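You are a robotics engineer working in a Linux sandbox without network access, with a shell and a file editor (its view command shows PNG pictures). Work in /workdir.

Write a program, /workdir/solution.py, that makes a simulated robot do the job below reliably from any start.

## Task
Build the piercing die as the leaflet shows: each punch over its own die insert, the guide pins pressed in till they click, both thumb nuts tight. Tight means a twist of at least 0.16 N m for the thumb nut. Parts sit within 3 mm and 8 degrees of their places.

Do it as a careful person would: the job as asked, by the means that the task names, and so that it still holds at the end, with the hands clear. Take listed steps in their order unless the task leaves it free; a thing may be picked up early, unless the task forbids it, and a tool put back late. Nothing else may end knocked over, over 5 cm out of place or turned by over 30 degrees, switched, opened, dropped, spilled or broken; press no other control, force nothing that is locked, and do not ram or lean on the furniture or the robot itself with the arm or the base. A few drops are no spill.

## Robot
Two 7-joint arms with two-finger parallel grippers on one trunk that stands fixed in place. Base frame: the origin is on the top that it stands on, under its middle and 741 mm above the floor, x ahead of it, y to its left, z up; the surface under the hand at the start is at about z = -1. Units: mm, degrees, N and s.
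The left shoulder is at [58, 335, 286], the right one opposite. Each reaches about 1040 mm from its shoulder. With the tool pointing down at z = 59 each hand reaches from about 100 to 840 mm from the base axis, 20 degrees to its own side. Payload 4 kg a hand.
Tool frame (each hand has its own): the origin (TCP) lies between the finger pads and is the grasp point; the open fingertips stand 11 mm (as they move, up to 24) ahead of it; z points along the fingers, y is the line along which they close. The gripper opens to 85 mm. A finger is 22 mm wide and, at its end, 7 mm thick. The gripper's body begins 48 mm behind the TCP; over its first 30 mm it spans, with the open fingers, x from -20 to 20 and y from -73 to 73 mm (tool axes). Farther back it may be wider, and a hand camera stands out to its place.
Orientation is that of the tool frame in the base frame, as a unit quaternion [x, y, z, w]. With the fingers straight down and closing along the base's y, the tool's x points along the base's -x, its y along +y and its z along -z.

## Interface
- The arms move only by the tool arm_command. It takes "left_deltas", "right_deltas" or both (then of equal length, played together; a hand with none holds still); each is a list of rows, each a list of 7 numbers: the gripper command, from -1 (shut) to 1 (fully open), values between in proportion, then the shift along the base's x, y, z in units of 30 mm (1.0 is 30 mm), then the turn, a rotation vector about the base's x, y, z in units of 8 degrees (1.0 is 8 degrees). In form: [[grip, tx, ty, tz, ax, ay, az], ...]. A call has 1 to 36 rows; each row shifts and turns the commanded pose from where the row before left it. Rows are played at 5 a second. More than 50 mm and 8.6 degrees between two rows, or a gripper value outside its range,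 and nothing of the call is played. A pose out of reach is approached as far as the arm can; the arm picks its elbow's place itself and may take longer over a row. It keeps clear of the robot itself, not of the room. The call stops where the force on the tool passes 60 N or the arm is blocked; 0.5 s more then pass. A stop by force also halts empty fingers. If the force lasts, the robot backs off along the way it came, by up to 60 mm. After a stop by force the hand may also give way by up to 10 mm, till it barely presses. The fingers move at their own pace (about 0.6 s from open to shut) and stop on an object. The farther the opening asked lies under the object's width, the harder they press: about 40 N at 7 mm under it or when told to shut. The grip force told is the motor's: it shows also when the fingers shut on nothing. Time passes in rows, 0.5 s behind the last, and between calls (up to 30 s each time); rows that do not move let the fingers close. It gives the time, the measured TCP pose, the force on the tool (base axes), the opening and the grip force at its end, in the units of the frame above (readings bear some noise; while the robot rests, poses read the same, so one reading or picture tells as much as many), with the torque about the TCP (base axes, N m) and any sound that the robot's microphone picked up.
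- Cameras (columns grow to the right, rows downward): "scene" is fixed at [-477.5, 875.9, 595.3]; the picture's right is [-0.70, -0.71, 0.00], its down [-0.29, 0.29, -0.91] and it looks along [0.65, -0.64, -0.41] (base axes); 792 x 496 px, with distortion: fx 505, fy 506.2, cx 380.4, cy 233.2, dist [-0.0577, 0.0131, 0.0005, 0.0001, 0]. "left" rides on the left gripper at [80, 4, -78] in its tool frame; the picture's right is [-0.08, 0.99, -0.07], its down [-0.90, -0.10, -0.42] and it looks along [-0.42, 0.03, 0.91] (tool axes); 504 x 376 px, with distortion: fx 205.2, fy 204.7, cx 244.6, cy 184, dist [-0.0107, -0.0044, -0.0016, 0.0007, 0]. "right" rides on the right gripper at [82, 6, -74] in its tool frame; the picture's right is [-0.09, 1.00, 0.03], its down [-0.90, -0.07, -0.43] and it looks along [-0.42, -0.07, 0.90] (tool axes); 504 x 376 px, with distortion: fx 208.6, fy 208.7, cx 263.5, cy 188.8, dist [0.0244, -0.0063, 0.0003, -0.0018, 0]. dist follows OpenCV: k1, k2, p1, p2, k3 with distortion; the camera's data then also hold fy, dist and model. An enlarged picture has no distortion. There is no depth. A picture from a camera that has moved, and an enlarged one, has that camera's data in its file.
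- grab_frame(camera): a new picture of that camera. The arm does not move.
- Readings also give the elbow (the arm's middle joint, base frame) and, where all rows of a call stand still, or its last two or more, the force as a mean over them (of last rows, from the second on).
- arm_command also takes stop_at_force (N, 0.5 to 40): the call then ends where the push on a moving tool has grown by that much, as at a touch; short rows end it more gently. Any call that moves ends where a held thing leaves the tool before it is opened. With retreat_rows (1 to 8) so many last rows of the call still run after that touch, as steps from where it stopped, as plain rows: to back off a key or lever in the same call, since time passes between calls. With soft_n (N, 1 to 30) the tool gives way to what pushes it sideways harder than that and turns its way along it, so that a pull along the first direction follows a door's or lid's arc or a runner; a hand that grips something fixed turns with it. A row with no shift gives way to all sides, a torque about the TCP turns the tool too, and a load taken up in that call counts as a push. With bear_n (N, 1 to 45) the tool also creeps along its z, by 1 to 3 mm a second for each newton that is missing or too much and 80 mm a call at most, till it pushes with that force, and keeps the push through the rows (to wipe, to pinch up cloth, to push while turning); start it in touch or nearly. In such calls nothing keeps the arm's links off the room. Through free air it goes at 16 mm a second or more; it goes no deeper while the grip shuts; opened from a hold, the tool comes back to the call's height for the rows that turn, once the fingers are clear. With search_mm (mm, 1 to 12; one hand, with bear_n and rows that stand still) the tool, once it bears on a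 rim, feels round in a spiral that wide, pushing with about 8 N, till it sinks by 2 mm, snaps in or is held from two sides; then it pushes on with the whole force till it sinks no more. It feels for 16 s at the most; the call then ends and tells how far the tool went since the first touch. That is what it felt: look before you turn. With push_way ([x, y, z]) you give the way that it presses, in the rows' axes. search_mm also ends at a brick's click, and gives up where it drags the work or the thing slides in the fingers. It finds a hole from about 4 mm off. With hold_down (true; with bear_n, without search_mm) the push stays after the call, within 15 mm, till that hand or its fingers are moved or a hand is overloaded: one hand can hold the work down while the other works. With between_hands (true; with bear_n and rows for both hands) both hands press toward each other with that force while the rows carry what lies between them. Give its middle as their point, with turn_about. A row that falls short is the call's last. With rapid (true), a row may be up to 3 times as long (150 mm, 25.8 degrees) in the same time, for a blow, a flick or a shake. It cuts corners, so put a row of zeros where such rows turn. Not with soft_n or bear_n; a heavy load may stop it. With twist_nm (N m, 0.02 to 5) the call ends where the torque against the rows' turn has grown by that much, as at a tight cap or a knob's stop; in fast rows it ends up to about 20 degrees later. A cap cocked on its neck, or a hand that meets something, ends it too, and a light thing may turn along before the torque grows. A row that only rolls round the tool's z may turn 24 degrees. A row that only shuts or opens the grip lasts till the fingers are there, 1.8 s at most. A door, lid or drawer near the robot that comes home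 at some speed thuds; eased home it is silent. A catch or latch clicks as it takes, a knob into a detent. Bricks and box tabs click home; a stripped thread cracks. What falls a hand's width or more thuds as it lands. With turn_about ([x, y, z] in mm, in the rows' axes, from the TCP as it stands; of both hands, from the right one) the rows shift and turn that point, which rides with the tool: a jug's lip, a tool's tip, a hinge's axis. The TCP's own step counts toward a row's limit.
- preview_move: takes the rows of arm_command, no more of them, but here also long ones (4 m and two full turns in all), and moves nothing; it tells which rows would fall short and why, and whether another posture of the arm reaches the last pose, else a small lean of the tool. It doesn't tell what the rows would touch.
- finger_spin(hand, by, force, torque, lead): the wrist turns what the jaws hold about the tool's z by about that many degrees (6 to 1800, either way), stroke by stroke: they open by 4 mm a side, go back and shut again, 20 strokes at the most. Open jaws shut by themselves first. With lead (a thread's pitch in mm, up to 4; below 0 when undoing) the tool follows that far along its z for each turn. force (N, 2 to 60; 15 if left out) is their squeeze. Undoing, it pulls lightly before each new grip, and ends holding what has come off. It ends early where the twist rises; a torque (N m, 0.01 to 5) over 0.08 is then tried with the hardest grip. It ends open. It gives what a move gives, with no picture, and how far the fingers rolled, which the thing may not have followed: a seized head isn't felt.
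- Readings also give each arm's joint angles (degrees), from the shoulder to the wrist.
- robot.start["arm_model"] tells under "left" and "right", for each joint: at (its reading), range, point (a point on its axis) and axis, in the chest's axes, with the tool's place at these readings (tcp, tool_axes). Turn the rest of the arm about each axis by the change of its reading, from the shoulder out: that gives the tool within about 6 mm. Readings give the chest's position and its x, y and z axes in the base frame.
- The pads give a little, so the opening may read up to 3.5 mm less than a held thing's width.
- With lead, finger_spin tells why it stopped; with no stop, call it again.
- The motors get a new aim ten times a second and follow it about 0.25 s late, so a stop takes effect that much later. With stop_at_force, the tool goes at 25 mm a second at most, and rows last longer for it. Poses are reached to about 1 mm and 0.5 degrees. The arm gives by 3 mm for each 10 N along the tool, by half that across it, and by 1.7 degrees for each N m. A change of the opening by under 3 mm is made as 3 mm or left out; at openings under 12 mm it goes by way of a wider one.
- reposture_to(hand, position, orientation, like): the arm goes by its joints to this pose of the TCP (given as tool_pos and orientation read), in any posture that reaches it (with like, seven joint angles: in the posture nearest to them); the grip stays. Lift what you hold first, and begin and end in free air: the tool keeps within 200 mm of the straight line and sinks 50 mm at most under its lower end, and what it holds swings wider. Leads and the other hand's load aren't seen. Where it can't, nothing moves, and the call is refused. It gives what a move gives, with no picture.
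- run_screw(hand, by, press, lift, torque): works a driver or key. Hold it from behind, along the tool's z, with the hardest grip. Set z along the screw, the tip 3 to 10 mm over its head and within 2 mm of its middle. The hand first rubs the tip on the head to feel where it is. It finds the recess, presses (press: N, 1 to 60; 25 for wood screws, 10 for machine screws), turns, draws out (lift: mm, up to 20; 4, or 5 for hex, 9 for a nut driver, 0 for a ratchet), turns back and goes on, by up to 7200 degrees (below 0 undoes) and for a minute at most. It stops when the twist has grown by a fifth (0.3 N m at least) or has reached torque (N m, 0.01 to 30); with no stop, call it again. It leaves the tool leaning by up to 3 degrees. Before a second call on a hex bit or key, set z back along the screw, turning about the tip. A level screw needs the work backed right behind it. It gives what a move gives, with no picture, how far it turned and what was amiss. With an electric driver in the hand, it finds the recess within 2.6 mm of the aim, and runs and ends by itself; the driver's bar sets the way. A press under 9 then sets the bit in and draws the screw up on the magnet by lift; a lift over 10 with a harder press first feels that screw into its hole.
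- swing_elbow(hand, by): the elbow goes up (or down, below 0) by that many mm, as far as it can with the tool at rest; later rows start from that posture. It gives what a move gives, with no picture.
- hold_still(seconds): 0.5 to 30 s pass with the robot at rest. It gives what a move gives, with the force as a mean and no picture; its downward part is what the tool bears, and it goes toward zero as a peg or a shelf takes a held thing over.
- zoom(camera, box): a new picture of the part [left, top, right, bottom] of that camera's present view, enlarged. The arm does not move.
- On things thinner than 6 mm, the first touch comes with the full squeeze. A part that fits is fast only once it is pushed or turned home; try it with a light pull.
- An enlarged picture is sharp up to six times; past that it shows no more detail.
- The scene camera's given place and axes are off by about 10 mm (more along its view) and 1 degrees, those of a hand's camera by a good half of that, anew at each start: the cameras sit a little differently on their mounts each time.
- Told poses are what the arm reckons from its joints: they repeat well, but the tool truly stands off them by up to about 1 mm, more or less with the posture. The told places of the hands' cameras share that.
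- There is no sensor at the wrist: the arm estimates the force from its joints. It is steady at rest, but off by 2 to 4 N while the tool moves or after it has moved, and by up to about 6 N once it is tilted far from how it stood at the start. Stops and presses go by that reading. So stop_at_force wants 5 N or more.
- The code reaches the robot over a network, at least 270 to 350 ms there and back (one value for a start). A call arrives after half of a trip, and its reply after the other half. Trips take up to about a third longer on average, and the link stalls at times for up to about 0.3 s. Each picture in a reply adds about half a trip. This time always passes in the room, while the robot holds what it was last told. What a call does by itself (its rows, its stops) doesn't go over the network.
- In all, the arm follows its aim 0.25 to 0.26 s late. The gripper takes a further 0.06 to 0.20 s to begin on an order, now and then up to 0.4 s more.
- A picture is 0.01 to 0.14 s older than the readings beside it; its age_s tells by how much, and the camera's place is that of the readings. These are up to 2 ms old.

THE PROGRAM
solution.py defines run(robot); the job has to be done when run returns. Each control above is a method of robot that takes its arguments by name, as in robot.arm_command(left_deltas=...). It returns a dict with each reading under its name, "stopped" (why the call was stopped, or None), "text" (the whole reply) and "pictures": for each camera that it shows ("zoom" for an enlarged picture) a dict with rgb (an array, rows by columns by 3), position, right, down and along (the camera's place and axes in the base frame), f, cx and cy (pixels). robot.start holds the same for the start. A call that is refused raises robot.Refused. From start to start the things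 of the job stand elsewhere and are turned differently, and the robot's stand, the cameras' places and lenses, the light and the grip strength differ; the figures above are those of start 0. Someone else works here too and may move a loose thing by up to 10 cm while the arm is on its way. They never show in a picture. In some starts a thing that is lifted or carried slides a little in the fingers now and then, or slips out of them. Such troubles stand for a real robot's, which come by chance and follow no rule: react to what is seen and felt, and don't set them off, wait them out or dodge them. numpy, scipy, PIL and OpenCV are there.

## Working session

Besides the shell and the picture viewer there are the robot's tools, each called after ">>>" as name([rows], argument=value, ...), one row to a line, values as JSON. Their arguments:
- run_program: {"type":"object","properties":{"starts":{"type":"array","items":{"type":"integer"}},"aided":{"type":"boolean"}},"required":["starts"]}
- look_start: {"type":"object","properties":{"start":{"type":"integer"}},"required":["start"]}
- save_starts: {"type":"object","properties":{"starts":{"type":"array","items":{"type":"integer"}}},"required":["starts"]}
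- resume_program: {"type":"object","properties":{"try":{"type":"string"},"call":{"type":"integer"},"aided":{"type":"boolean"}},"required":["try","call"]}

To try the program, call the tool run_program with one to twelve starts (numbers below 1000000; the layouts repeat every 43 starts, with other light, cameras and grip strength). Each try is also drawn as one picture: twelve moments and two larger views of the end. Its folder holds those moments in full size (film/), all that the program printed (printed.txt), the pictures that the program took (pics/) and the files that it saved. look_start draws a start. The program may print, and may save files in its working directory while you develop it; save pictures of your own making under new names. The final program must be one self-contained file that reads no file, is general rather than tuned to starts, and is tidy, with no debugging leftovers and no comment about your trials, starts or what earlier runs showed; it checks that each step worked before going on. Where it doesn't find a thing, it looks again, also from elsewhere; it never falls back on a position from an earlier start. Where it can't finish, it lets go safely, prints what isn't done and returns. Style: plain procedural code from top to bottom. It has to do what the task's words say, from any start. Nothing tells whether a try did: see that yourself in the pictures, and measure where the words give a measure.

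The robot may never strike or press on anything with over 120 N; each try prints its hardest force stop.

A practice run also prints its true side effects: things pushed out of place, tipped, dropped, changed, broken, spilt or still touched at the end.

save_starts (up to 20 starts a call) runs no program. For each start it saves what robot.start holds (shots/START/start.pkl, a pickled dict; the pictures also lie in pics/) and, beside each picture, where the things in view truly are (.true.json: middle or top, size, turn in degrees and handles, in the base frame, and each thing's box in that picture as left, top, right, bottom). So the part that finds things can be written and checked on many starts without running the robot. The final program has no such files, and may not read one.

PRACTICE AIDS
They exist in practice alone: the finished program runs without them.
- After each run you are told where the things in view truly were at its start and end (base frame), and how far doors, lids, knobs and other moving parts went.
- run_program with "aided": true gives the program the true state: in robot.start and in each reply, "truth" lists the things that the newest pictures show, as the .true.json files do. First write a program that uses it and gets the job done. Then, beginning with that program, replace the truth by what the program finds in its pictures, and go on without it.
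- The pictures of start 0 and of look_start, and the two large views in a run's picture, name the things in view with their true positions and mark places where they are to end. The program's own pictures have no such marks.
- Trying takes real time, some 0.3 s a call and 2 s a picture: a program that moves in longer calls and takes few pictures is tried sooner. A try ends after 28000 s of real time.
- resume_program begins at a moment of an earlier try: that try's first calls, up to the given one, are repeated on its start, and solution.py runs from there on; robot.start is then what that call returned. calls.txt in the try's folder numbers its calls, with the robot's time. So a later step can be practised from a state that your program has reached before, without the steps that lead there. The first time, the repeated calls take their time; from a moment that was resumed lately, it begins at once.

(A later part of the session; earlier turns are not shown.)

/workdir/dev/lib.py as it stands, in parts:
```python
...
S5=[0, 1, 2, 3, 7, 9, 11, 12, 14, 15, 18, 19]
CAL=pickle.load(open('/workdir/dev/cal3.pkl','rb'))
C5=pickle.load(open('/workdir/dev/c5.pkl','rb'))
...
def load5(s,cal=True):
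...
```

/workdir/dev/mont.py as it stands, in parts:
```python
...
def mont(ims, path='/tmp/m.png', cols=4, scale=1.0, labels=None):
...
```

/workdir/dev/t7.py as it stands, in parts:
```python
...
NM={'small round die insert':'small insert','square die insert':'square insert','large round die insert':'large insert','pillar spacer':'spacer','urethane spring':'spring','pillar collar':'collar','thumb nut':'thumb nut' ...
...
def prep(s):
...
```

```bash
cd /workdir; cat src/f_world.py src/g_detect.py; cat dev/lib.py dev/t7.py dev/ed.py dev/mont.py
```

```text
# ---------------------------------------------------------------- the table as a map of heights

@lru_cache(64)
def relief(kind, pose_bytes):
    """The cells that a body covers in the map, and its height over each."""
    body = dict(kind=kind, pose=np.frombuffer(pose_bytes).reshape(4, 4))
    cells = apply(body['pose'], skin(kind))[:, :2] - MAP_CORNER
    low, high = np.clip([cells.min(0) - 1, cells.max(0) + 2], 0, MAP_SIZE).astype(int)
    window = np.s_[low[0]:high[0], low[1]:high[1]]
    above = np.insert(np.moveaxis(np.mgrid[window], 0, -1) + MAP_CORNER, 2, 1000, -1)
    return window, np.maximum(1000 - first_hit(body, above, -UP), -100).astype(np.float32)


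def height_map(bodies):
    heights = np.where(STATE['clutter'], np.float32(STATE['table'] + CLUTTER_HEIGHT), np.float32(STATE['table']))
    for body in bodies:
        window, tops = relief(body['kind'], body['pose'].tobytes())
        heights[window] = np.maximum(heights[window], tops)
    return heights


def height_at(heights, points):
    cells = np.clip((points[..., :2] - MAP_CORNER + 0.5).astype(int), 0, np.array(MAP_SIZE) - 1)
    return heights[cells[..., 0], cells[..., 1]]


def gap_under(body, heights):
    points = apply(body['pose'], skin(body['kind']))
    return (points[:, 2] - height_at(heights, points)).min()


def place_of(body):
    return body['pose'][:3, 3]


def near(bodies, point, distance):
    return [body for body in bodies
            if np.linalg.norm(place_of(body)[:2] - point[:2]) < distance + SHAPES[body['kind']]['extent']]


# ---------------------------------------------------------------- finding loose parts

def hue(shades):
    return shades[..., ::2] - shades[..., 1:2]


def disc(radius):
    return cv2.getStructuringElement(cv2.MORPH_ELLIPSE, (2 * round(radius) + 1,) * 2)


def foreground(view, bodies):
    """A coarse copy of a downward view whose image holds, per pixel, the colour of what no known body explains.

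    0 is unknown, 1 is background, and from 2 on the colours follow in the order of COLOURS.
    """
    image = cv2.resize(view['image'], None, fx=0.5, fy=0.5, interpolation=cv2.INTER_AREA)
    view = dict(view, f=view['f'] / 2, centre=view['centre'] / 2 - 0.25)
    shades = brightness(image) - STATE['cameras'][view['hand']]['grey']
    hues, light = hue(shades), shades[..., 1]
    material, hidden = np.zeros(light.shape, np.uint8), (image[..., 3] < 255).astype(np.uint8)
    for body in bodies:
        form = SHAPES[body['kind']]
        for k, prism in enumerate(form['solids'] + form['holes']):
            points = apply(body['pose'], prism_points(prism))
            if form['colour'] == 'wood' and prism in form['solids']:
                paint(material, view, points, 3 if k else 2)
            else:
                paint(hidden, view, points, 1)
            if body['kind'] == 'shoe' and k == 0:
                paint(material, view, points[prism_points(prism)[:, 2] == 0], 1)
                paint(hidden, view, points[prism_points(prism)[:, 2] == 0], 0)
    shown = (cv2.dilate(hidden, disc(1)) == 0) & (image[..., 3] == 255)
    plain = np.zeros(light.shape, bool)
    for value in np.unique(material[shown]):
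        typical = hues[shown & (material == value) & ((hues[..., 0] < -0.07) | (value > 0))]
        usual = np.median(typical, 0) if len(typical) else np.float32(HUES['table'])
        strength = np.clip(hues @ usual / (usual @ usual + 1e-6), 0.7, 1.1)[..., None]
        around = cv2.dilate((material == value).astype(np.uint8), disc(2)) > 0
        plain |= around & (np.linalg.norm(hues - strength * usual, axis=2) < 0.06)
    weight = (plain & shown).astype(np.float32)
    light = light - cv2.blur(light * weight, (41, 41)) / (cv2.blur(weight, (41, 41)) + 1e-6)
    plain &= (material != 1) | (np.abs(light) < 0.25)
    labels = 3 + np.linalg.norm(hues[..., None, :] - np.float32(list(HUES.values())), axis=3).argmin(2)
    labels[(labels == 3) & (light < -0.1)] = 2
    odd = (~plain & (labels < 2 + len(COLOURS))).astype(np.uint8)
    odd = cv2.morphologyEx(odd, cv2.MORPH_OPEN, disc(1)) > 0
    return dict(view, image=(np.where(odd, labels, 1) * shown).astype(np.uint8))


def labels_at(mask, points):
    return cv2.remap(mask['image'], project(mask, points).astype(np.float32), None, cv2.INTER_NEAREST)


def colour_votes(masks, grid, wanted):
    """For each point of a grid, how far the views agree that it shows one of the wanted colours."""
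    codes = [COLOURS.index(colour) + 2 for colour in wanted]
    labels = np.array([labels_at(mask, grid) for mask in masks])
    own = np.isin(labels, codes).sum(0)
    return (own / (own + 1.5 * (labels == 1).sum(0) + 0.3 * (labels > 1).sum(0) + 0.3)).astype(np.float32)


def resting(kind, point, tilts):
    """The body in all its distinct turns at the given tilts, with its lowest point at the height of point."""
    form = SHAPES[kind]
    step = 240 / form['extent']
    rolls = 360 / form['fold'] * fractions(360 / form['fold'], 240 / form['solids'][0][4]) if form['fold'] else [0]
    poses = []
    for tilt in tilts:
        if tilt % 180 == 0 and (tilt == 0 or not form['flips']):
            poses += list(turn(z=rolls) @ turn(y=tilt))
        elif 'plate' not in kind and (tilt <= 90 or not form['flips']):
            span = 180 if tilt == 90 and form['flips'] else 360
            poses += list(turn(z=span * fractions(span, step if tilt == 90 else 1.6 * step)) @ turn(y=tilt))
    return [dict(kind=kind, pose=shift(*point - apply(pose, skin(kind))[:, 2].min() * UP) @ pose) for pose in poses]


def levelled(body):
    """A body that all but stands or lies is taken to do so exactly."""
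    axis = body['pose'][:3, 2]
    tilt = angle_between(axis, UP)
    off = tilt - 90 * round(tilt / 90)
    if abs(off) > 90 / SHAPES[body['kind']]['extent']:
        return None
    return dict(body, pose=nudged(body['pose'], np.r_[0, 0, 0, off * unit(np.cross(axis, UP))]))


def refine(body, views, others, floor, reaches=(3, 2, 1.5, 1)):
    """Fits a loose part to the views: resting level on the floor under it, unless the pictures say otherwise."""
    free = fit(body, views, reaches, others, slack=(5, 5, 2, 6, 6, 10))
    level = levelled(free) or levelled(body)
    if level is None:
        return free
    if abs(gap_under(level, floor)) < 4:
        level['pose'] = shift(z=-gap_under(level, floor)) @ level['pose']
    level = fit(level, views, reaches[1:], others, slack=(5, 5, 0.1, 0.01, 0.01, 10))
    return level if level['match'] > free['match'] - 0.05 else free


def merit(body, masks, floor):
    """How well edges, colour and support speak for a fitted part: about 0.6 or more for a true one."""
    points = apply(body['pose'], skin(body['kind']) * (0.8, 0.8, 0.95))[None]
    labels = np.hstack([labels_at(mask, points) for mask in masks])
    own = (labels == COLOURS.index(SHAPES[body['kind']]['colour']) + 2).sum() / ((labels > 0).sum() + 1)
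    filled = (labels > 1).sum() / ((labels > 0).sum() + 1)
    hovering = max(0, abs(gap_under(body, floor)) - 2.5)
    return (body['match'] * min(1, body['length'] / 120) - max(0, 0.3 - own) - 0.5 * max(0, 0.7 - filled)
            - min(0.3, 0.03 * hovering))


def identify(kinds, point, views, masks, bodies, floor):
    """The part of one of the kinds that best explains the pictures around a point."""
    others = near(bodies, point, 40)
    shown = [k for k, view in enumerate(views) if in_view(view, point)[0]]
    shown = sorted(shown, key=lambda k: np.linalg.norm(views[k]['pose'][:3, 3] - point))[:4]
    views, masks = [views[k] for k in shown], [masks[k] for k in shown]
    around = height_at(floor, point + box_points((-24, -24, 0), (24, 24, 0), 3)) - STATE['table']
    best = dict(merit=0)
    for tilt_groups in (((0, 180), (90,)), ((22, 158), (45, 135), (68, 112))):
        for kind, tilts in product(kinds, tilt_groups):
            guesses = resting(kind, np.r_[point[:2], STATE['table']], tilts)
            reach, step, lifts = SHAPES[kind]['extent'] + 6, 2.4, np.unique(np.round(around[around < 110] / 4)) * 4
            if 'plate' in kind:
                reach, step, lifts = 100, 5, np.union1d(lifts, [20])
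            for guess in search(guesses, views[:3], (reach, reach), step, lifts)[:2] if guesses and len(lifts) else ():
                body = refine(guess, views, others, floor, (1.3 * step, step, 1.5, 1))
                best = max(best, dict(body, merit=merit(body, masks, floor)), key=lambda found: found['merit'])
        if best['merit'] > 0.68:
            break
    return best


def level_grid(low, high, pitch):
    return np.insert(np.moveaxis(np.mgrid[low[0]:high[0]:pitch, low[1]:high[1]:pitch], 0, -1).astype(float),
                     2, STATE['table'], -1)


def find_clutter(views, bodies):
    """Marks the wide areas that are not bare table: other things, and whatever lies past its edge."""
    masks = [foreground(view, bodies) for view in views]
    grid = level_grid(MAP_CORNER, MAP_CORNER + MAP_SIZE, 5)
    labels = np.array([labels_at(mask, grid + 15 * UP) for mask in masks])
    unseen = labels.max(0) == 0
    odd = cv2.blur(np.float32((labels > 1).sum(0) > 2 * (labels == 1).sum(0)), (5, 5)) > 0.3
    odd &= height_at(height_map(bodies), grid) < STATE['table'] + 1
    wide = cv2.morphologyEx(np.uint8(odd | unseen), cv2.MORPH_OPEN, disc(8))
    areas = cv2.connectedComponents(1 - cv2.dilate(wide, disc(1)))[1]
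    table = areas == np.bincount(areas[areas > 0]).argmax()
    beside_robot = cv2.dilate(np.uint8(height_at(height_map(bodies), grid) > 125), disc(14)) > 0
    return np.kron(~table & ~unseen & ~beside_robot, np.ones((5, 5), bool))


def find_parts(views, bodies, wanted, low, high):
    """Looks for the wanted kinds (a list with repeats) between two corners of the table, besides the known bodies."""
    masks = [foreground(view, bodies) for view in views]
    floor = cv2.erode(height_map(bodies), disc(2))
    grid = level_grid(low, high, 3)
    grid[..., 2] = np.minimum(height_at(floor, grid), 110)
    found, wanted = [], list(wanted)
    for colour in ('blue', 'orange', 'red', 'white', 'black', 'brass'):
        tried, misses, votes = height_at(STATE['clutter'], grid), 0, None
        while misses < 5 and (kinds := sorted({kind for kind in wanted if SHAPES[kind]['colour'] == colour})):
            lifts = (8, 20, 48) if colour == 'black' else (8, 20)
            if votes is None:
                votes = np.array([cv2.GaussianBlur(colour_votes(masks, grid + lift * UP, [colour]), (0, 0), 2)
                                  for lift in lifts])
            k, i, j = np.unravel_index((votes * ~tried).argmax(), votes.shape)
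            if votes[k, i, j] < 0.1 or tried[i, j]:
                break
            point = grid[i, j] + lifts[k] * UP
            tried |= np.linalg.norm(grid[..., :2] - point[:2], axis=2) < 14
            if colour_votes(masks, point + box_points((-6, -6, 0), (6, 6, 0), 3)[None], [colour]).mean() < 0.05:
                continue
            body = identify(kinds, point, views, masks, bodies + found, floor)
            TRACE.append((colour, point, votes[k, i, j], body))
            if body['merit'] < 0.42:
                misses += 1
                continue
            found.append(body)
            wanted.remove(body['kind'])
            for mask in masks:
                for solid in SHAPES[body['kind']]['solids']:
                    paint(mask['image'], mask, apply(body['pose'], prism_points(solid) * 1.05), 0)
    return found
import glob,pickle,time,sys,os
for _f in sorted(glob.glob('/workdir/src/*.py')): exec(compile(open(_f).read(),_f,'exec'))
from mont import mont
np.set_printoptions(precision=2,suppress=True,linewidth=170)
cv2.setNumThreads(1)
S5=[0, 1, 2, 3, 7, 9, 11, 12, 14, 15, 18, 19]
CAL=pickle.load(open('/workdir/dev/cal3.pkl','rb'))
C5=pickle.load(open('/workdir/dev/c5.pkl','rb'))
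def st_tool(s,h):
    T=shift(*s[h+'_tool_pos']); T[:3,:3]=Rotation.from_quat(s[h+'_orientation']).as_matrix(); return T
def load5(s,cal=True):
    L=pickle.load(open(f'/workdir/runs/005_start{s}/log.pkl','rb')); STATE['cameras']={}
    for h in HANDS:
        e=[e for e in L if e['tag']==h+' grip 8'][0]
        told=np.linalg.inv(st_tool(e['state'],h))@camera_pose(e['pic']); c=CAL[s,h][0][6:]*cal
        STATE['cameras'][h]=dict(told=told,mount=told@shift(*c[:3])@turn(*-c[3:6]),scale=1+c[6]/100)
    if cal: STATE['cameras']={h:dict(C5[s,h]) for h in HANDS}
    STATE['table']=CAL[s,'left'][1][2]-22
    return L
def ev(e): return make_view(e['hand'],e['pic'],e['state'][e['hand']+'_gripper_width'])
def survey5(s):
    L=load5(s)
    return [stitch([ev(e) for e in L if e['tag']==f'{h} survey {k}']) for h in HANDS for k in range(6)]
def drawn(view,bodies,col=(0,255,0),sp=3,others=()):
    im=(view['image'][...,:3]*(0.5+0.5*(view['image'][...,3:]>0))).astype(np.uint8)
    for b in bodies:
        for p in project(view,outline(b,view['pose'][:3,3],sp,[o for o in others if o is not b])[0]):
            if np.all(np.abs(p)<5000): cv2.circle(im,tuple(np.int32(p*16)),8,col,-1,cv2.LINE_AA,4)
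    return im
def crop(view,im,X,r=40,sc=3):
    u=project(view,X); return cv2.resize(cv2.getRectSubPix(im,(2*r,2*r),(float(u[0]),float(u[1]))),None,fx=sc,fy=sc,interpolation=cv2.INTER_CUBIC)
def yaw_of(T): return np.degrees(np.arctan2(T[1,0],T[0,0]))
from lib import *
FIX=pickle.load(open('fix5.pkl','rb'))
NM={'small round die insert':'small insert','square die insert':'square insert','large round die insert':'large insert','pillar spacer':'spacer','urethane spring':'spring','pillar collar':'collar','thumb nut':'thumb nut','small round piercing punch':'small punch','square piercing punch':'square punch','large round piercing punch':'large punch','stripper plate':'stripper plate','punch holder plate':'holder plate','backing plate':'backing plate','guide pin':'guide pin'}
ALLK=list(NM.values())+['spacer','spring','collar','thumb nut','guide pin']
def prep(s):
    V=survey5(s); L=load5(s); B=[fit(b,V,(2,1.5),slack=(30,30,5,.1,.1,20)) for b in FIX[s]]
    lf=B[3]['pose']; B.append(dict(kind='leaflet foot',pose=shift(*lf[:2,3],STATE['table'])@turn(z=yaw_of(lf))))
    B+=[dict(kind='arm base',pose=shift(60,y,0)) for y in (330,-330)]+[dict(kind='post',pose=shift())]
    g=np.array([[(x,y,0) for x in range(-100,101,20) for y in (-50,-28,28,50)]])
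    for h in HANDS:
        px=np.vstack([sample(ev([e for e in L if e['tag']==f'{h} cal {k}'][0]),apply(B[0]['pose'],g))[0] for k in range(3)]); STATE['cameras'][h]['grey']=np.median(brightness(px[px[:,3]==255]),0)
    STATE['clutter']=np.zeros(MAP_SIZE,bool); STATE['clutter']=find_clutter(V,B)
    return V,B
if __name__=='__main__':
  for s in [int(a) for a in sys.argv[1:]] or S5:
    V,B=prep(s); TRACE.clear(); t=time.time(); y=B[0]['pose'][1,3]
    F=find_parts(V,B,ALLK,(0,y-720),(680,y+620)); print('==',s,len(F),'found',round(time.time()-t),'s')
    tr=[t for t in CAL[s,'truth'] if t['name'] in NM]; ok=[]
    for c,p,v,b in TRACE:
        if 'pose' not in b: print('   none',c,p,round(v,2)); continue
        t=min(tr,key=lambda t:np.linalg.norm(t['centre']-place_of(b))); e=np.linalg.norm(t['centre']-place_of(b)); tilt=angle_between(b['pose'][:3,2],UP)
        if e>40 and b['merit']>.62 and b['kind'] in('thumb nut','guide pin') or e<2.5 and NM[t['name']]==b['kind'] and abs(tilt-t['tilt'])<5 and b['merit']>.55: ok.append(round(b['merit']*100)); continue
        print('  ',b['kind'],place_of(b).round(),'vote %.2f merit %.2f match %.2f len %d tilt %d'%(v,b['merit'],b['match'],b['length'],tilt),'|',(t['name'],round(e),t['tilt']) if e<40 else '-')
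    print('   ok',ok); pickle.dump((B,F,STATE['table'],STATE['clutter']),open(f'world{s}.pkl','wb'))
import re
def sub(p,a,b,n=1):
    p='/workdir/src/'+p; s=open(p).read(); assert a in s,(p,a); open(p,'w').write(s.replace(a,b) if n==0 else s.replace(a,b,n))
def fn(p,name,new):
    """replace a top-level function"""
    p='/workdir/src/'+p; s=open(p).read(); m=re.search(r'^def '+name+r'\(.*?(?=^\S|\Z)(?<!\A)',s,re.S|re.M)
    a=s.index('def '+name+'('); m=re.search(r'\n\n\n(?=\S)|\n*\Z',s[a:]); open(p,'w').write(s[:a]+new.strip('\n')+s[a+m.start():])
import numpy as np, cv2
from PIL import Image
def mont(ims, path='/tmp/m.png', cols=4, scale=1.0, labels=None):
    ims=[np.ascontiguousarray(i) if i.ndim==3 else np.dstack([i]*3) for i in ims]
    if scale!=1: ims=[cv2.resize(i,None,fx=scale,fy=scale,interpolation=cv2.INTER_AREA if scale<1 else cv2.INTER_CUBIC) for i in ims]
    h=max(i.shape[0] for i in ims); w=max(i.shape[1] for i in ims)
    cols=min(cols,len(ims)); rows=(len(ims)+cols-1)//cols
    W=np.zeros((rows*h,cols*w,3),np.uint8)
    for k,i in enumerate(ims):
        i=i.copy()
        if labels: cv2.putText(i,str(labels[k]),(3,13),0,0.45,(255,255,0),1,cv2.LINE_AA)
        W[k//cols*h:k//cols*h+i.shape[0],k%cols*w:k%cols*w+i.shape[1]]=i
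    Image.fromarray(W).save(path)
```

```bash
cd /workdir; cat dev/exp1.py dev/t1.py dev/t8.py dev/t3.py; ls runs/006_start11 runs/005_start0; cat runs/006_start11/printed.txt | head -80
```

```text
import pickle, os, time
np.set_printoptions(precision=1,suppress=True,linewidth=170)
LOG=[]
def transit(h,goal,z=190):
    a=tool_pose(h); q0,q1=joints_for(h,a),joints_for(h,goal)
    n=int(abs(q1-q0).max()/5)+2
    P=tool_for(h,np.linspace(q0,q1,n)); P[:,2,3]=z
    r=follow(h,[*P,goal],rest=1)
    print('transit',r['stopped'],np.array(r[h+'_joint angles'])*JOINT_SENSE[h],q1)
    if abs(r[h+'_joint angles'][2])>25:
        t=r['t']; 
        if len(LOG)%2: r=reposture(h,goal); k='repost'
        else: r=call('swing_elbow',hand=h,by=200); k='swing'
        print(k,r['stopped'],round(r['t']-t,1),np.array(r[h+'_joint angles'])*JOINT_SENSE[h],step_between(goal,tool_pose(h)),extra(r))
def extra(r): return [l for l in r['text'].split('\n') if not l.startswith(('left_','right_','chest','t:')) and 'joints allow' not in l]
def show(tag,h,r): print(tag,'t',r['t'],r[h+'_tool_pos'],'F',r[h+'_ft_force'],'w',r[h+'_gripper_width'],r[h+'_gripper_force'],r['stopped'],extra(r),[k for k in r if k not in STATE['robot'].start and 'allow' not in k])
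def snap(h,X,rad,tag):
    p=STATE['robot'].start['pictures'][h]; s=STATE['robot'].start
    T0=shift(*s[h+'_tool_pos']); T0[:3,:3]=Rotation.from_quat(s[h+'_orientation']).as_matrix()
    d=apply(T0,local(tool_pose(h),X))-p['position']; z=d@p['along']; u=np.array([d@p['right'],d@p['down']])/z*p['f']+[p['cx'],p['cy']]; r=max(31.5,rad*p['f']/z)
    box=np.clip(np.r_[u-r,u+r],0,[504,376,504,376]).tolist()
    r=STATE['robot'].zoom(camera=h,box=box)
    LOG.append(dict(pic=r['pictures']['zoom'],hand=h,box=box,tag=tag,truth=r.get('truth'),state={k:v for k,v in STATE['readings'].items() if k not in('pictures','truth')}))
def pick(h,T,w,name):
    STATE['grip'][h]=w+16; transit(h,shift(z=50)@T); snap(h,T[:3,3],25,name+' before')
    follow(h,[T],stride=20); settle(h,T,.4); show(name+' grip',h,set_grip(h,0)); follow(h,[shift(z=50)@T]); snap(h,apply(tool_pose(h),[0,0,18]),26,name+' held')
def put(h,T,w,name,depth,search=True,hover=4):
    transit(h,shift(z=depth+60)@T); H=shift(z=depth+hover)@T; follow(h,[H],rest=1); settle(h,H); snap(h,apply(tool_pose(h),[0,0,24]),32,name+' hover'); snap(h,apply(tool_pose(h),[0,0,24]),100,name+' hover')
    print(name,'goal',T[:3,3],step_between(H,tool_pose(h)))
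    show(name+' down',h,follow(h,[shift(z=-2)@T],stride=3,stop_at_force=7))
    if tool_pose(h)[2,3]>T[2,3]+2 and search:
        show(name+' search',h,play(h,[np.zeros(6)]*2,bear_n=12,search_mm=3,push_way=[0,0,-1]))
    snap(h,apply(tool_pose(h),[0,0,24]),32,name+' in')
def leave(h,w,name):
    set_grip(h,w+12); X=apply(tool_pose(h),[0,0,20]); follow(h,[shift(z=90)@tool_pose(h)],rest=1); snap(h,X,30,name+' after')
def run(robot):
    print('cpus',os.cpu_count(),os.getcwd(),os.path.exists('/workdir/dev'))
    STATE.update(robot=robot,readings=dict(robot.start),grip={h:85 for h in HANDS})
    try: go()
    finally: pickle.dump(LOG,open('log.pkl','wb'))
def go():
    park={h:pointing([240,SIDE[h]*630,330],SIDE[h]*59) for h in HANDS}
    for h in HANDS: reposture(h,park[h])
    S=shift(309.8,-81.7,17)@turn(z=-85); h='left'
    at=lambda x,y,z: apply(S,[x,y,z])
    pick(h,pointing([390,268,7+14+23.7],-20),30,'large'); put(h,pointing(at(40,0,-12+14+23.7),5),30,'large',12); leave(h,30,'large')
    pick(h,pointing([324,101,-5+14+24],-34),24,'square'); put(h,pointing(at(1.5,0,-12+14+24),5),24,'square',12); leave(h,24,'square')
    pick(h,pointing([305,301,7+7+24],0),24,'spacer'); put(h,pointing(at(-78,1.5,12+7+24),5),24,'spacer',78); leave(h,24,'spacer')
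    d=np.array([np.cos(np.radians(198)),np.sin(np.radians(198)),0]); head=np.array([484,325,14])-5*d
    G=shift(4,0,-18)
    pick(h,pointing(head,198,52)@G,14,'pin')
    T=pointing(at(-39.1,-42,8),100,-38)@G
    put(h,T,14,'pin',10); show('pin press',h,play(h,[np.zeros(6)]*8,bear_n=20,push_way=[0,0,-1])); snap(h,apply(tool_pose(h),[0,0,24]),32,'pin pressed'); leave(h,14,'pin')
    STATE['grip'][h]=0; T=pointing(at(-39.1,-42,16+24.3),5); transit(h,shift(z=20)@T); settle(h,shift(z=20)@T); print(T[:3,3])
    show('touch',h,follow(h,[shift(z=-3)@T],stride=3,stop_at_force=6)); snap(h,apply(tool_pose(h),[0,0,24]),32,'pin touch')
    for f in (15,30,45): show('press %d'%f,h,play(h,[np.zeros(6)]*8,bear_n=f))
    leave(h,14,'pin'); transit(h,park[h]); h='right'
    pick(h,pointing([305,-564,7+5+23.7],-45),36,'nut'); put(h,pointing(at(78,0,80+5+23.7),60),30,'nut',9,False)
    for i in range(2):
        show('spin',h,call('finger_spin',hand=h,by=720,lead=1.25,torque=.25)); snap(h,apply(tool_pose(h),[0,0,24]),32,'nut spun')
    show('spin',h,call('finger_spin',hand=h,by=1800,lead=1.25,torque=.25))
    leave(h,30,'nut')
from lib import *
ims=[]; OUT={}
for s in S5:
    t=time.time(); V=survey5(s); z=STATE['table']; B=[]; print(s,'stitch',round(time.time()-t,1),z)
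    tr=[t for t in CAL[s,'truth'] if t['name']=='die shoe'][0]
    for kind,c,reach,yaws,lean in (('shoe',(300,0,z+22),(140,350),range(0,360,5),0),('parts board',(380,330,z+12),(140,130),range(-24,25,3),0),('plate board',(380,-370,z+12),(140,130),range(-24,25,3),0),('leaflet',(520,0,z),(90,150),np.arange(-20,21,2.5),-63)):
        t=time.time(); c=np.array(c,float); c[1]+=B[0]['pose'][1,3] if B else 0
        vs=[v for v in V if abs(v['pose'][1,3]-c[1])<(400 if kind in('shoe','leaflet') else 250)]
        G=search([dict(kind=kind,pose=shift(*c)@turn(z=y)@turn(y=lean)) for y in yaws],vs,reach,6); t1=time.time()
        b=fit(G[0],vs,(8,6,4,3,2,1.5),slack=(30,30,5,1,1 if kind!='leaflet' else 5,20)); B.append(b)
        print('  ',kind,[round(g['score']) for g in G[:4]],b['pose'][:3,3],round(yaw_of(b['pose']),1),round(angle_between(b['pose'][:3,2],UP),1),round(b['match'],2),round(b['length']),round(t1-t,1),round(time.time()-t1,1),(tr['centre'],tr['yaw']) if kind=='shoe' else '')
    OUT[s]=B
    if s in(0,3): ims+=[drawn(v,B) for v in (V[2],V[5],V[8])]
mont(ims,cols=3); pickle.dump(OUT,open('fix5.pkl','wb'))
from t7 import *
ims=[];lab=[]; big=[]
PAL=np.array([(0,0,60),(0,70,0),(150,0,150),(255,255,255),(255,0,0),(255,255,0),(60,60,255),(255,128,0)],np.uint8)
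def zoomed(v,X,k=5,r=160):
    u=project(v,X); M=np.array([[k,0,r-k*u[0]],[0,k,r-k*u[1]]])
    return dict(v,f=v['f']*k,centre=(v['centre']-u)*k+r,image=cv2.warpAffine(v['image'],M,(2*r,2*r),flags=cv2.INTER_CUBIC))
if __name__=='__main__':
  for s in (0,7):
    V,B=prep(s); masks=[foreground(v,B) for v in V]; g=level_grid(MAP_CORNER,MAP_CORNER+MAP_SIZE,2.5)
    l=np.array([labels_at(m,g+15*UP) for m in masks]); im=PAL[l.max(0)]; c=height_at(STATE['clutter'],g); im[c]=im[c]//3+np.uint8([0,90,90]); big.append(im[::-1,::-1])
    big.append(V[6]['image'][::2,::2,:3].transpose(1,0,2)[::-1])
    if s==0:
        F=find_parts(V,B,['guide pin']*2,(380,450),(500,700)); b=TRACE[0][3]
        ims=[drawn(zoomed(v,place_of(b)),[b],sp=1.5) for v in V if in_view(v,place_of(b))[0]]
  mont(ims,cols=6); a=cv2.imread('/tmp/m.png'); mont(big,cols=2); b=cv2.imread('/tmp/m.png'); cv2.imwrite('/tmp/m.png',np.vstack([np.pad(a,((0,0),(0,b.shape[1]-a.shape[1]),(0,0))),b]))
from lib import *
C,PV=pickle.load(open('cal5.pkl','rb')); ims=[]; R={}
for (s,h),c in C.items():
    vs=[v for a,b,v in PV if (a,b)==(s,h)]; M=c['mount'].copy()
    for reach in (2.5,2,1.5,1,.6,.4,.3):
        A=[];b=[]
        for v in vs:
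            v['tool']=np.eye(4); v['pose']=M; P,W=pad_edges(v['width']); r,o,hit=edge_equations(v,P,W,reach,np.array([11,0,0])); A.append(r); b.append(o)
        A=np.vstack(A)[:,:3]; st=np.linalg.lstsq(A,np.concatenate(b),rcond=None)[0]; M=shift(*-st)@M
    print(s,h,step_between(c['mount'],M)[:3],end=' | ')
    R.setdefault('all',[]).append(step_between(c['mount'],M)[:3])
    for v in vs:
        v['pose']=M; P,W=pad_edges(v['width']); ac,off,sure,valid,px=find_edges(v,P,W,.6)
        o=np.where(valid&(sure>.6),off,np.nan).reshape(2,4,10); o[0]*=-1
        R.setdefault(round(v['width']/8),[]).append(o)
        if (s,h) in((1,'left'),(3,'right')) and round(v['width']/8) in (11,3):
            im=v['image'][...,:3].copy(); im=(255*(im/255)**.6).astype(np.uint8)
            for p in project(v,P): cv2.circle(im,tuple(np.int32(p*16)),12,(0,255,0),-1,cv2.LINE_AA,4)
            ims.append(im)
a=np.array(R.pop('all')); print('\nmean',a.mean(0),a.std(0))
print(ac.reshape(2,4,10,3)[1,:,5])
for k,o in R.items():
    o=np.array(o); print(k*8); print(np.nanmedian(o,axis=(0,1))[:,::3],np.nanstd(o,axis=(0,1,3)),np.isfinite(o).mean((0,1,3)))
mont(ims,cols=3)
runs/005_start0:
calls.txt
film
film.png
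log.pkl
pics
printed.txt
solution.py

runs/006_start11:
calls.txt
film
film.png
log.pkl
pics
printed.txt
solution.py
cpus 2 /workdir/runs/006_start11 True
transit None [  7.8  26.  -24.  123.8  18.9  33.5  -9.9] [-10.6  23.8   0.  124.3  -0.   31.9   9.4]
large grip t 30.2 [390.3, 268.1, 44.6] F [-1.7, 0.0, 0.7] w 30.1 32.7 None [] ['left_mean force', 'right_mean force']
transit None [-47.7  41.4 -21.6  87.   17.3  54.9 -79.2] [-60.7  39.2   0.   87.6  -0.   53.3 -65.7]
large goal [ 313.3 -121.5   42.7] [ 0.1 -0.7 25.4 -3.5 -1.1 -0.4]
large down t 47.2 [313.5, -122.2, 83.7] F [-1.5, 2.6, 1.8] w 30.1 31.9 stopped in row 3 (left hand): the force on the tool passed its limit at 62 N (the readings are from after the stop); the commanded pose is now the measured one ['stops so far: 4, the hardest at 85 N', 'stopped in row 3 (left hand): the force on the tool passed its limit at 62 N (the readings are from after the stop); the commanded pose is now the measured one'] ['stops so far', 'stopped in row 3 (left hand)']
large search t 59.6 [311.4, -114.5, 49.1] F [-0.8, -2.6, -0.9] w 30.1 32.1 stopped in row 2 (left hand): it sank and bears again, or is held from two sides; the commanded pose is now the measured one ['the left tool went since the first touch: [-2.2, 8.0, -34.5]', 'stops so far: 4, the hardest at 85 N', 'stopped in row 2 (left hand): it sank and bears again, or is held from two sides; the commanded pose is now the measured one'] ['left_mean force', 'right_mean force', 'the left tool went since the first touch', 'stops so far', 'stopped in row 2 (left hand)']
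transit None [-18.9  30.1 -29.4 122.   26.1  33.9 -33. ] [-40.9  26.6   0.  122.6  -0.   30.9  -6.9]
swing None 1.4 [-24.9  28.5 -21.1 122.2  18.8  32.1 -25.6] [ 0.   0.1  0.  -0.1 -0.2  0. ] ['left hand out of reach, approached as far as the arm can: row 1', 'stops so far: 4, the hardest at 85 N']
square grip t 72.9 [324.0, 101.3, 32.4] F [-0.6, 0.9, 1.0] w 23.9 32.7 None ['stops so far: 4, the hardest at 85 N'] ['left_mean force', 'right_mean force', 'stops so far']
transit None [-49.2  36.7 -14.8  94.7  11.4  50.2 -73. ] [-58.8  35.4   0.   95.1  -0.   49.5 -63.8]
square goal [309.9 -83.2  43. ] [-0.8  0.3  0.2 -0.1 -0.2  0. ]
square down t 89.9 [309.5, -83.3, 53.0] F [-1.7, 1.2, -0.1] w 23.9 32.6 stopped in row 5 (left hand): the force on the tool changed by as much as was asked; the commanded pose now lies on the row's line, as far along as the tool got ['stops so far: 4, the hardest at 85 N', "stopped in row 5 (left hand): the force on the tool changed by as much as was asked; the commanded pose now lies on the row's line, as far along as the tool got"] ['stops so far', 'stopped in row 5 (left hand)']
square search t 102.3 [310.5, -83.7, 49.8] F [-0.8, 0.3, 0.0] w 23.9 32.7 stopped in row 2 (left hand): it sank and bears again, or is held from two sides; the commanded pose is now the measured one ['the left tool went since the first touch: [0.7, -0.5, -3.3]', 'stops so far: 4, the hardest at 85 N', 'stopped in row 2 (left hand): it sank and bears again, or is held from two sides; the commanded pose is now the measured one'] ['left_mean force', 'right_mean force', 'the left tool went since the first touch', 'stops so far', 'stopped in row 2 (left hand)']
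transit None [ -1.4  17.7  -6.  139.7   4.7  22.8 -11.5] [ -6.8  17.3   0.  140.   -0.   22.7  -6.8]
spacer grip t 117.5 [305.0, 301.3, 38.0] F [-0.4, 0.7, -1.0] w 23.9 33.0 None ['stops so far: 4, the hardest at 85 N'] ['left_mean force', 'right_mean force', 'stops so far']
transit None [-38.7  22.4 -20.2 101.6   8.9  57.3 -67.1] [-53.8  20.9   0.  102.1  -0.   57.  -58.8]
spacer goal [304.5  -3.9  60. ] [-0.3  0.5  0.6  0.1  0.2  0.2]
spacer down t 138.9 [303.5, -4.8, 58.3] F [-1.3, -2.8, 0.5] w 23.9 32.5 None ['stops so far: 4, the hardest at 85 N'] ['stops so far']
transit None [  9.4  61.5 -22.2  48.1   2.8 117.3 137.8] [  6.4  71.7   0.   46.7  -9.9 112.8 169. ]
pin grip t 160.4 [500.7, 331.1, 29.8] F [-0.7, 0.4, 5.7] w 13.6 32.6 None ['stops so far: 4, the hardest at 85 N'] ['left_mean force', 'right_mean force', 'stops so far']
transit None [ 15.7  67.8 -24.8  46.4   4.  117.6 154.8] [ -45.9   27.     0.   143.5 -137.3   30.5  -10.4]
pin goal [262.1 -32.4  36.7] [ 0.5 -0.7  0.2 -0.   0.  -0.2]
pin down t 178.6 [263.7, -31.9, 48.2] F [-3.1, -0.4, -2.0] w 13.6 32.6 stopped in row 3 (left hand): the force on the tool changed by as much as was asked; the commanded pose now lies on the row's line, as far along as the tool got ['stops so far: 4, the hardest at 85 N', "stopped in row 3 (left hand): the force on the tool changed by as much as was asked; the commanded pose now lies on the row's line, as far along as the tool got"] ['stops so far', 'stopped in row 3 (left hand)']
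pin search t 191.4 [263.7, -32.0, 47.6] F [-2.8, -0.6, -1.8] w 13.6 32.8 None ['left hand out of reach, approached as far as the arm can: row 1, 2 (row 1: joint 4 at its end (1 is at the shoulder); short by 0.0 mm and 0.0 degrees)', 'stops so far: 4, the hardest at 85 N'] ['left_mean force', 'left hand out of reach, approached as far as the arm can', 'right_mean force', 'stops so far']
pin press t 193.1 [263.7, -32.0, 47.6] F [-2.9, -0.7, -2.0] w 13.6 32.9 None ['left hand out of reach, approached as far as the arm can: row 1 (row 1: joint 4 at its end (1 is at the shoulder); short by 0.0 mm and 0.0 degrees)', 'stops so far: 4, the hardest at 85 N'] ['left hand out of reach, approached as far as the arm can', 'stops so far']
transit None [-77.4  35.3  23.4 108.6 159.3 -40.4 133.2] [-61.5  34.    0.  108.1  -0.   37.9 -66.5]
[264.6 -46.4  57.3]
touch t 213.8 [264.4, -46.6, 66.2] F [0.1, -0.7, 0.4] w 0.0 26.6 stopped in row 6 (left hand): the force on the tool changed by as much as was asked; the commanded pose now lies on the row's line, as far along as the tool got ['stops so far: 4, the hardest at 85 N', "stopped in row 6 (left hand): the force on the tool changed by as much as was asked; the commanded pose now lies on the row's line, as far along as the tool got"] ['stops so far', 'stopped in row 6 (left hand)']
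press 15 t 216.8 [264.8, -46.9, 66.3] F [-2.2, 1.9, 15.3] w 0.0 23.1 None ['stops so far: 4, the hardest at 85 N'] ['left_mean force', 'right_mean force', 'stops so far']
press 30 t 219.3 [264.7, -46.9, 66.2] F [-3.8, 5.9, 30.0] w 0.0 23.5 None ['stops so far: 4, the hardest at 85 N'] ['left_mean force', 'right_mean force', 'stops so far']
press 45 t 221.7 [268.9, -52.1, 67.2] F [0.0, 2.0, 41.5] w 0.0 22.9 None ['stops so far: 4, the hardest at 85 N'] ['left_mean force', 'right_mean force', 'stops so far']
transit None [ 29.5  16.2  14.9 111.6 175.  -52.9 175.5] [59.   5.8  0.  96.2 -0.  78.1  0. ]
transit None [-44.6  25.3   0.5 124.2   0.1  30.6   0.7] [-43.7  25.3   0.  124.3  -0.   30.4   1.3]
nut grip t 240.1 [304.8, -564.1, 35.1] F [1.2, -1.4, 0.2] w 29.4 32.8 None ['stops so far: 4, the hardest at 85 N'] ['left_mean force', 'right_mean force', 'stops so far']
transit None [ -0.5  12.1  39.1 119.2  -9.2  51.8 -16.3] [ 33.6   8.7   0.  120.3  -0.   51.  -26.4]
repost None 2.8 [ 32.    8.7   1.7 120.2  -0.4  51.1 -26. ] [-0.3  0.  -0.1 -0.2  0.  -0.1] ['stops so far: 4, the hardest at 85 N']
nut goal [ 316.6 -159.4  125.7] [ 0.   0.  -0.1 -0.  -0.2 -0.1]
nut down t 254.2 [316.7, -159.4, 123.8] F [0.4, -0.4, -0.6] w 29.4 33.2 None ['stops so far: 4, the hardest at 85 N'] ['stops so far']
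spin t 277.0 [320.6, -162.8, 117.4] F [-0.4, -1.1, 1.3] w 0.0 25.4 the grip shut on nothing ['stops so far: 4, the hardest at 85 N', 'fingers rolled: 240.0', 'strokes: 2', 'stopped: the grip shut on nothing'] ['left_mean force', 'right_mean force', 'stops so far', 'fingers rolled', 'strokes']
spin t 279.9 [320.6, -162.8, 117.4] F [-0.4, -1.0, 1.3] w 0.0 25.0 the jaws are shut, and hold nothing ['stops so far: 4, the hardest at 85 N', 'fingers rolled: 0.0', 'strokes: 0', 'stopped: the jaws are shut, and hold nothing'] ['left_mean force', 'right_mean force', 'stops so far', 'fingers rolled', 'strokes']
spin t 282.9 [320.6, -162.8, 117.4] F [-0.5, -0.9, 1.3] w 0.0 25.4 the jaws are shut, and hold nothing ['stops so far: 4, the hardest at 85 N', 'fingers rolled: 0.0', 'strokes: 0', 'stopped: the jaws are shut, and hold nothing'] ['left_mean force', 'right_mean force', 'stops so far', 'fingers rolled', 'strokes']
```

View /workdir/start0/pics/000_scene.png

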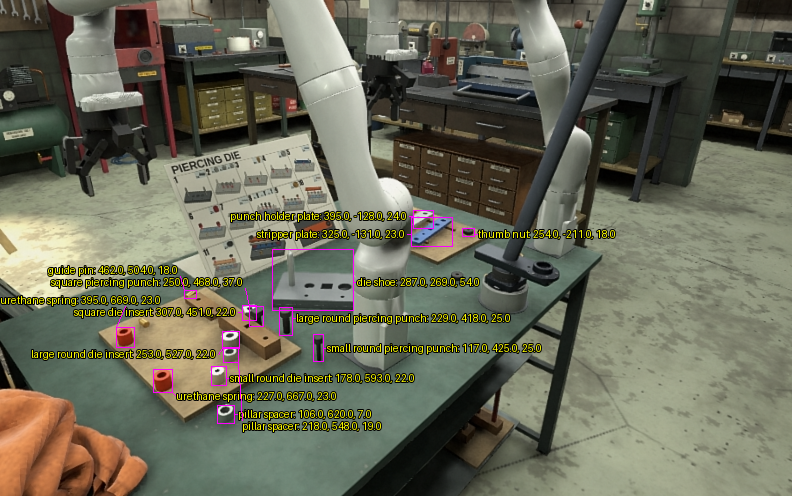

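```bash
cd /workdir/dev; cat > t9.py <<'E'
from t7 import *
V,B=prep(0)
mont([v['image'][...,:3] for v in V[:6]],cols=3,scale=0.6)
for s in S5:
    print(s,[(t['name'][:14],[round(c) for c in t['centre']],t['tilt']) for t in CAL[s,'truth'] if t['name'] in NM and (t['tilt']>3 and 'pin' not in t['name'])])
E
python t9.py; ls /workdir/pics | head -30
```

```text
0 []
1 [('pillar spacer', [254, 150, 8], 41), ('urethane sprin', [553, 232, 7], 90)]
2 [('large round pi', [353, 391, 4], 84)]
3 [('pillar spacer', [172, 179, 6], 38)]
7 []
9 []
11 [('thumb nut', [208, -481, 5], 24)]
12 []
14 [('urethane sprin', [512, 125, 6], 90)]
15 [('large round pi', [285, 14, 5], 84)]
18 [('pillar spacer', [194, 253, 9], 90)]
19 [('urethane sprin', [550, 424, 13], 27)]
```

View /tmp/m.png

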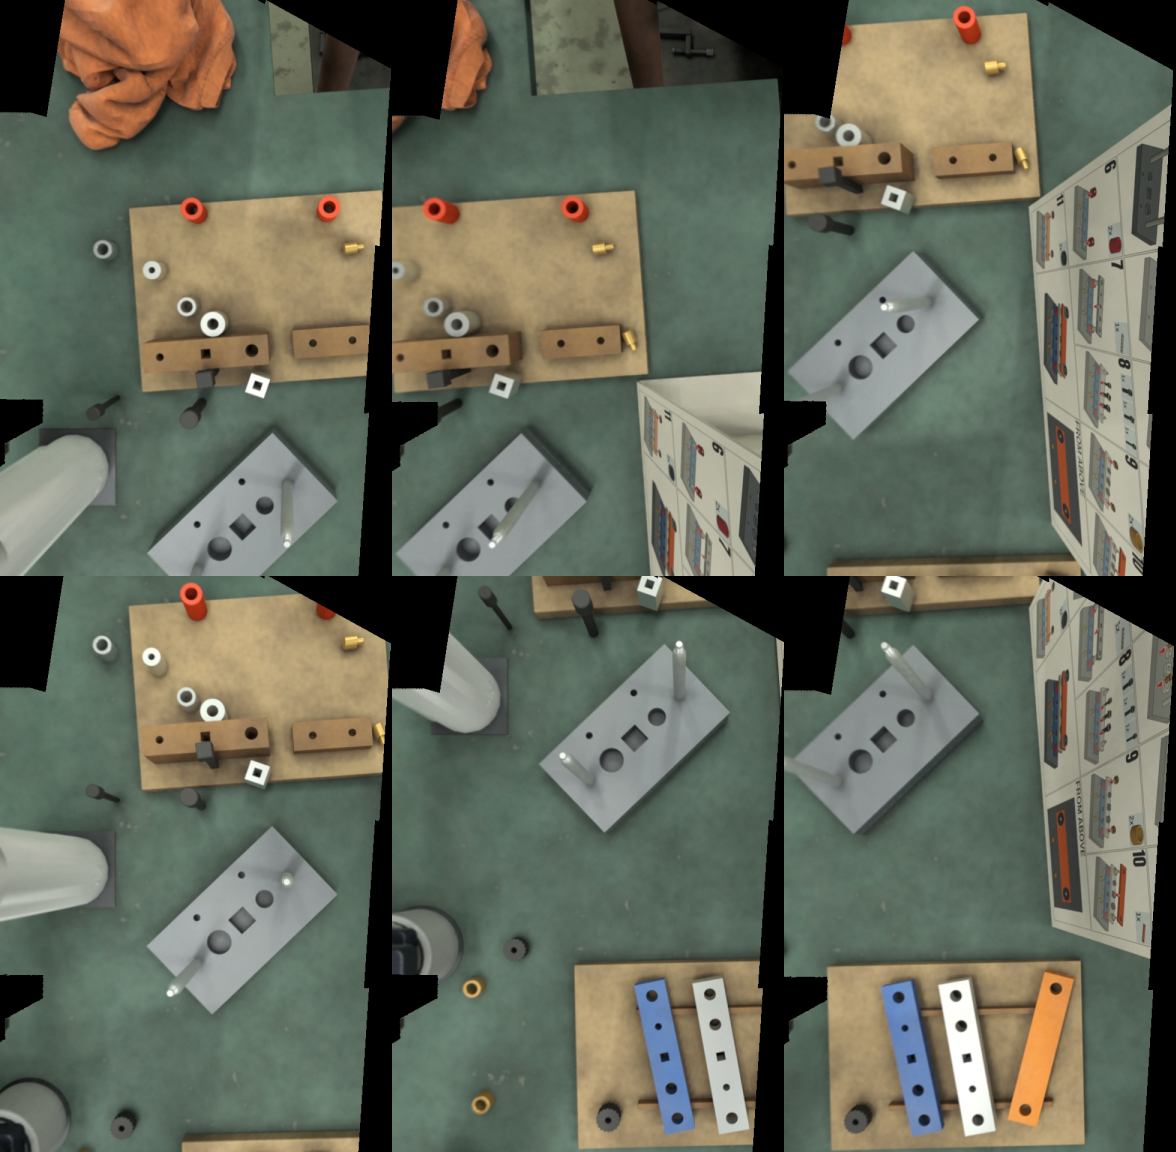

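```bash
cd /workdir; head -8 runs/006_start11/calls.txt | cut -c1-200; grep -h -A1 reposture runs/005_start0/calls.txt | cut -c1-160 | head -20; ls runs/006_start11/pics | head -8; du -sh runs/005_start0/* ; df -h /workdir /tmp | cat; cat dev/t2.py; cd dev; python -c "
from lib import *
for k,c in C5.items(): print(k,c['told'][:3,3],c['mount'][:3,3],round(c['scale'],4))
L=load5(0)
for e in L[:40:4]: p=e['pic']; print(e['tag'],e.get('box'),p['rgb'].shape,p['f'],p['cx'],p['cy'],np.round(p['along'],3))
"
```

```text
1 8.2 s reposture_to
2 16.1 s reposture_to
3 21.4 s arm_command
4 21.7 s zoom
5 23.4 s arm_command
6 24.7 s arm_command
7 26.0 s arm_command
8 27.2 s arm_command
3 10.1 s reposture_to
4 17.8 s reposture_to
5 20.1 s arm_command
000_left.json
000_left.png
000_right.json
000_right.png
000_scene.json
000_scene.png
007_zoom.json
007_zoom.png
4.0K	runs/005_start0/calls.txt
4.2M	runs/005_start0/film
1.8M	runs/005_start0/film.png
76M	runs/005_start0/log.pkl
35M	runs/005_start0/pics
4.0K	runs/005_start0/printed.txt
8.0K	runs/005_start0/solution.py
Filesystem      Size  Used Avail Use% Mounted on
/dev/vda        252G  3.2G   78G   4% /
/dev/vda        252G  3.2G   78G   4% /
from lib import *
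from scipy.optimize import least_squares
CAMERA_ERROR[2]=.05; FIX=pickle.load(open('fix5.pkl','rb')); C={}; PV=[]
for s in S5:
    L=load5(s)
    for h in HANDS:
        vs=[ev([e for e in L if e['tag']==f'{h} cal {k}'][0]) for k in range(3)]+[ev(e) for k in (2,3,4,5) for e in L if e['tag']==f'{h} wide {k}']
        sh=[fit(FIX[s][0],[v],(6,4,3,2,1.5,1)) for v in vs]
        k=[i for i in range(7) if sh[i]['length']>900 and sh[i]['match']>.5]; vs=[vs[i] for i in k]; sh=[sh[i] for i in k]
        m0=STATE['cameras'][h]['mount'].copy()
        T,m=adjust_camera(h,vs,sh,[],(1,1,1))
        c=STATE['cameras'][h]; dz=T[2,3]-STATE['table']-22; c['mount']=shift(z=dz)@c['mount']
        print(s,h,len(k),round(m,2),step_between(c['told'],c['mount']),round(c['scale'],4),round(dz,1),'tilt',T[:2,2]*57,np.array([step_between(T,b['pose']) for b in sh]).std(0))
        C[s,h]=dict(c)
        PV+=[(s,h,make_view(h,e['pic'],e['state'][h+'_gripper_width'],True)) for e in L if e['tag'].startswith(h+' grip')]
pickle.dump((C,PV),open('cal5.pkl','wb'))
(0, 'left') [ 78.9   5.8 -77.8] [ 83.85   9.67 -77.9 ] 1.0024
(0, 'right') [ 82.12   4.65 -74.4 ] [ 85.31   6.27 -85.81] 1.0016
(1, 'left') [ 84.16  -3.78 -79.33] [ 93.06 -12.77 -80.67] 0.9991
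(1, 'right') [ 83.49   1.9  -77.95] [ 77.39   6.4  -65.86] 0.9986
(2, 'left') [ 75.75   1.14 -77.98] [ 80.91  -0.22 -73.03] 1.0016
(2, 'right') [ 78.9   -2.03 -77.5 ] [ 74.35  -7.81 -78.48] 1.0038
(3, 'left') [ 75.31  -6.32 -71.29] [ 85.85  -6.41 -88.52] 1.0032
(3, 'right') [ 78.15  -1.94 -76.31] [ 69.83   0.52 -63.42] 1.0018
(7, 'left') [ 75.46  -0.57 -76.54] [ 76.84   3.15 -91.97] 0.9992
(7, 'right') [ 83.73   0.99 -77.9 ] [ 85.09   1.71 -88.56] 1.0012
(9, 'left') [ 86.2    5.62 -79.99] [ 81.97   6.37 -72.67] 1.0002
(9, 'right') [ 79.17   1.02 -79.13] [ 85.07   0.07 -82.77] 0.9994
(11, 'left') [ 75.64  -1.16 -78.81] [ 77.05   1.98 -75.91] 1.0012
(11, 'right') [ 76.01  -2.17 -75.33] [ 70.37  -2.56 -66.74] 1.0
(12, 'left') [ 79.42  -2.33 -78.61] [ 80.58   0.29 -70.75] 1.0032
(12, 'right') [ 81.51  -2.5  -77.65] [ 81.3    0.04 -84.31] 0.9995
(14, 'left') [ 78.93   4.35 -78.07] [ 73.24  -2.53 -78.42] 1.0013
(14, 'right') [ 84.73  -1.36 -79.4 ] [ 86.6   -1.48 -86.42] 1.0016
(15, 'left') [ 82.45   5.31 -78.18] [ 75.77   1.02 -82.19] 1.0008
(15, 'right') [ 77.24   3.95 -77.72] [ 69.84   2.27 -70.42] 0.9986
(18, 'left') [ 78.23   1.62 -76.72] [ 80.61   0.63 -68.46] 1.0007
(18, 'right') [ 80.02   2.79 -76.5 ] [ 78.35   4.74 -74.93] 0.9992
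(19, 'left') [ 76.18  -1.49 -78.66] [ 78.3   -6.54 -85.26] 1.0012
(19, 'right') [ 78.67   0.99 -78.69] [ 78.37   2.35 -81.27] 1.0017
left survey 0 [20, 10, 180, 130] (376, 504, 3) 609.3 695.8 537.2 [-0.42 -0.03 -0.91]
left survey 0 [324, 10, 484, 130] (376, 504, 3) 607.1 -234.8 536.3 [-0.42 -0.03 -0.91]
left survey 1 [20, 10, 180, 130] (376, 504, 3) 609.3 695.8 537.2 [-0.42 -0.03 -0.91]
left survey 1 [324, 10, 484, 130] (376, 504, 3) 607.1 -234.8 536.3 [-0.42 -0.03 -0.91]
left survey 2 [20, 10, 180, 130] (376, 504, 3) 609.3 695.8 537.2 [-0.43 -0.03 -0.9 ]
left survey 2 [324, 10, 484, 130] (376, 504, 3) 607.1 -234.8 536.3 [-0.43 -0.03 -0.9 ]
left survey 3 [20, 10, 180, 130] (376, 504, 3) 609.3 695.8 537.2 [-0.42 -0.03 -0.91]
left survey 3 [324, 10, 484, 130] (376, 504, 3) 607.1 -234.8 536.3 [-0.42 -0.03 -0.91]
left survey 4 [20, 10, 180, 130] (376, 504, 3) 609.3 695.8 537.2 [-0.42 -0.03 -0.91]
left survey 4 [324, 10, 484, 130] (376, 504, 3) 607.1 -234.8 536.3 [-0.42 -0.03 -0.91]
```

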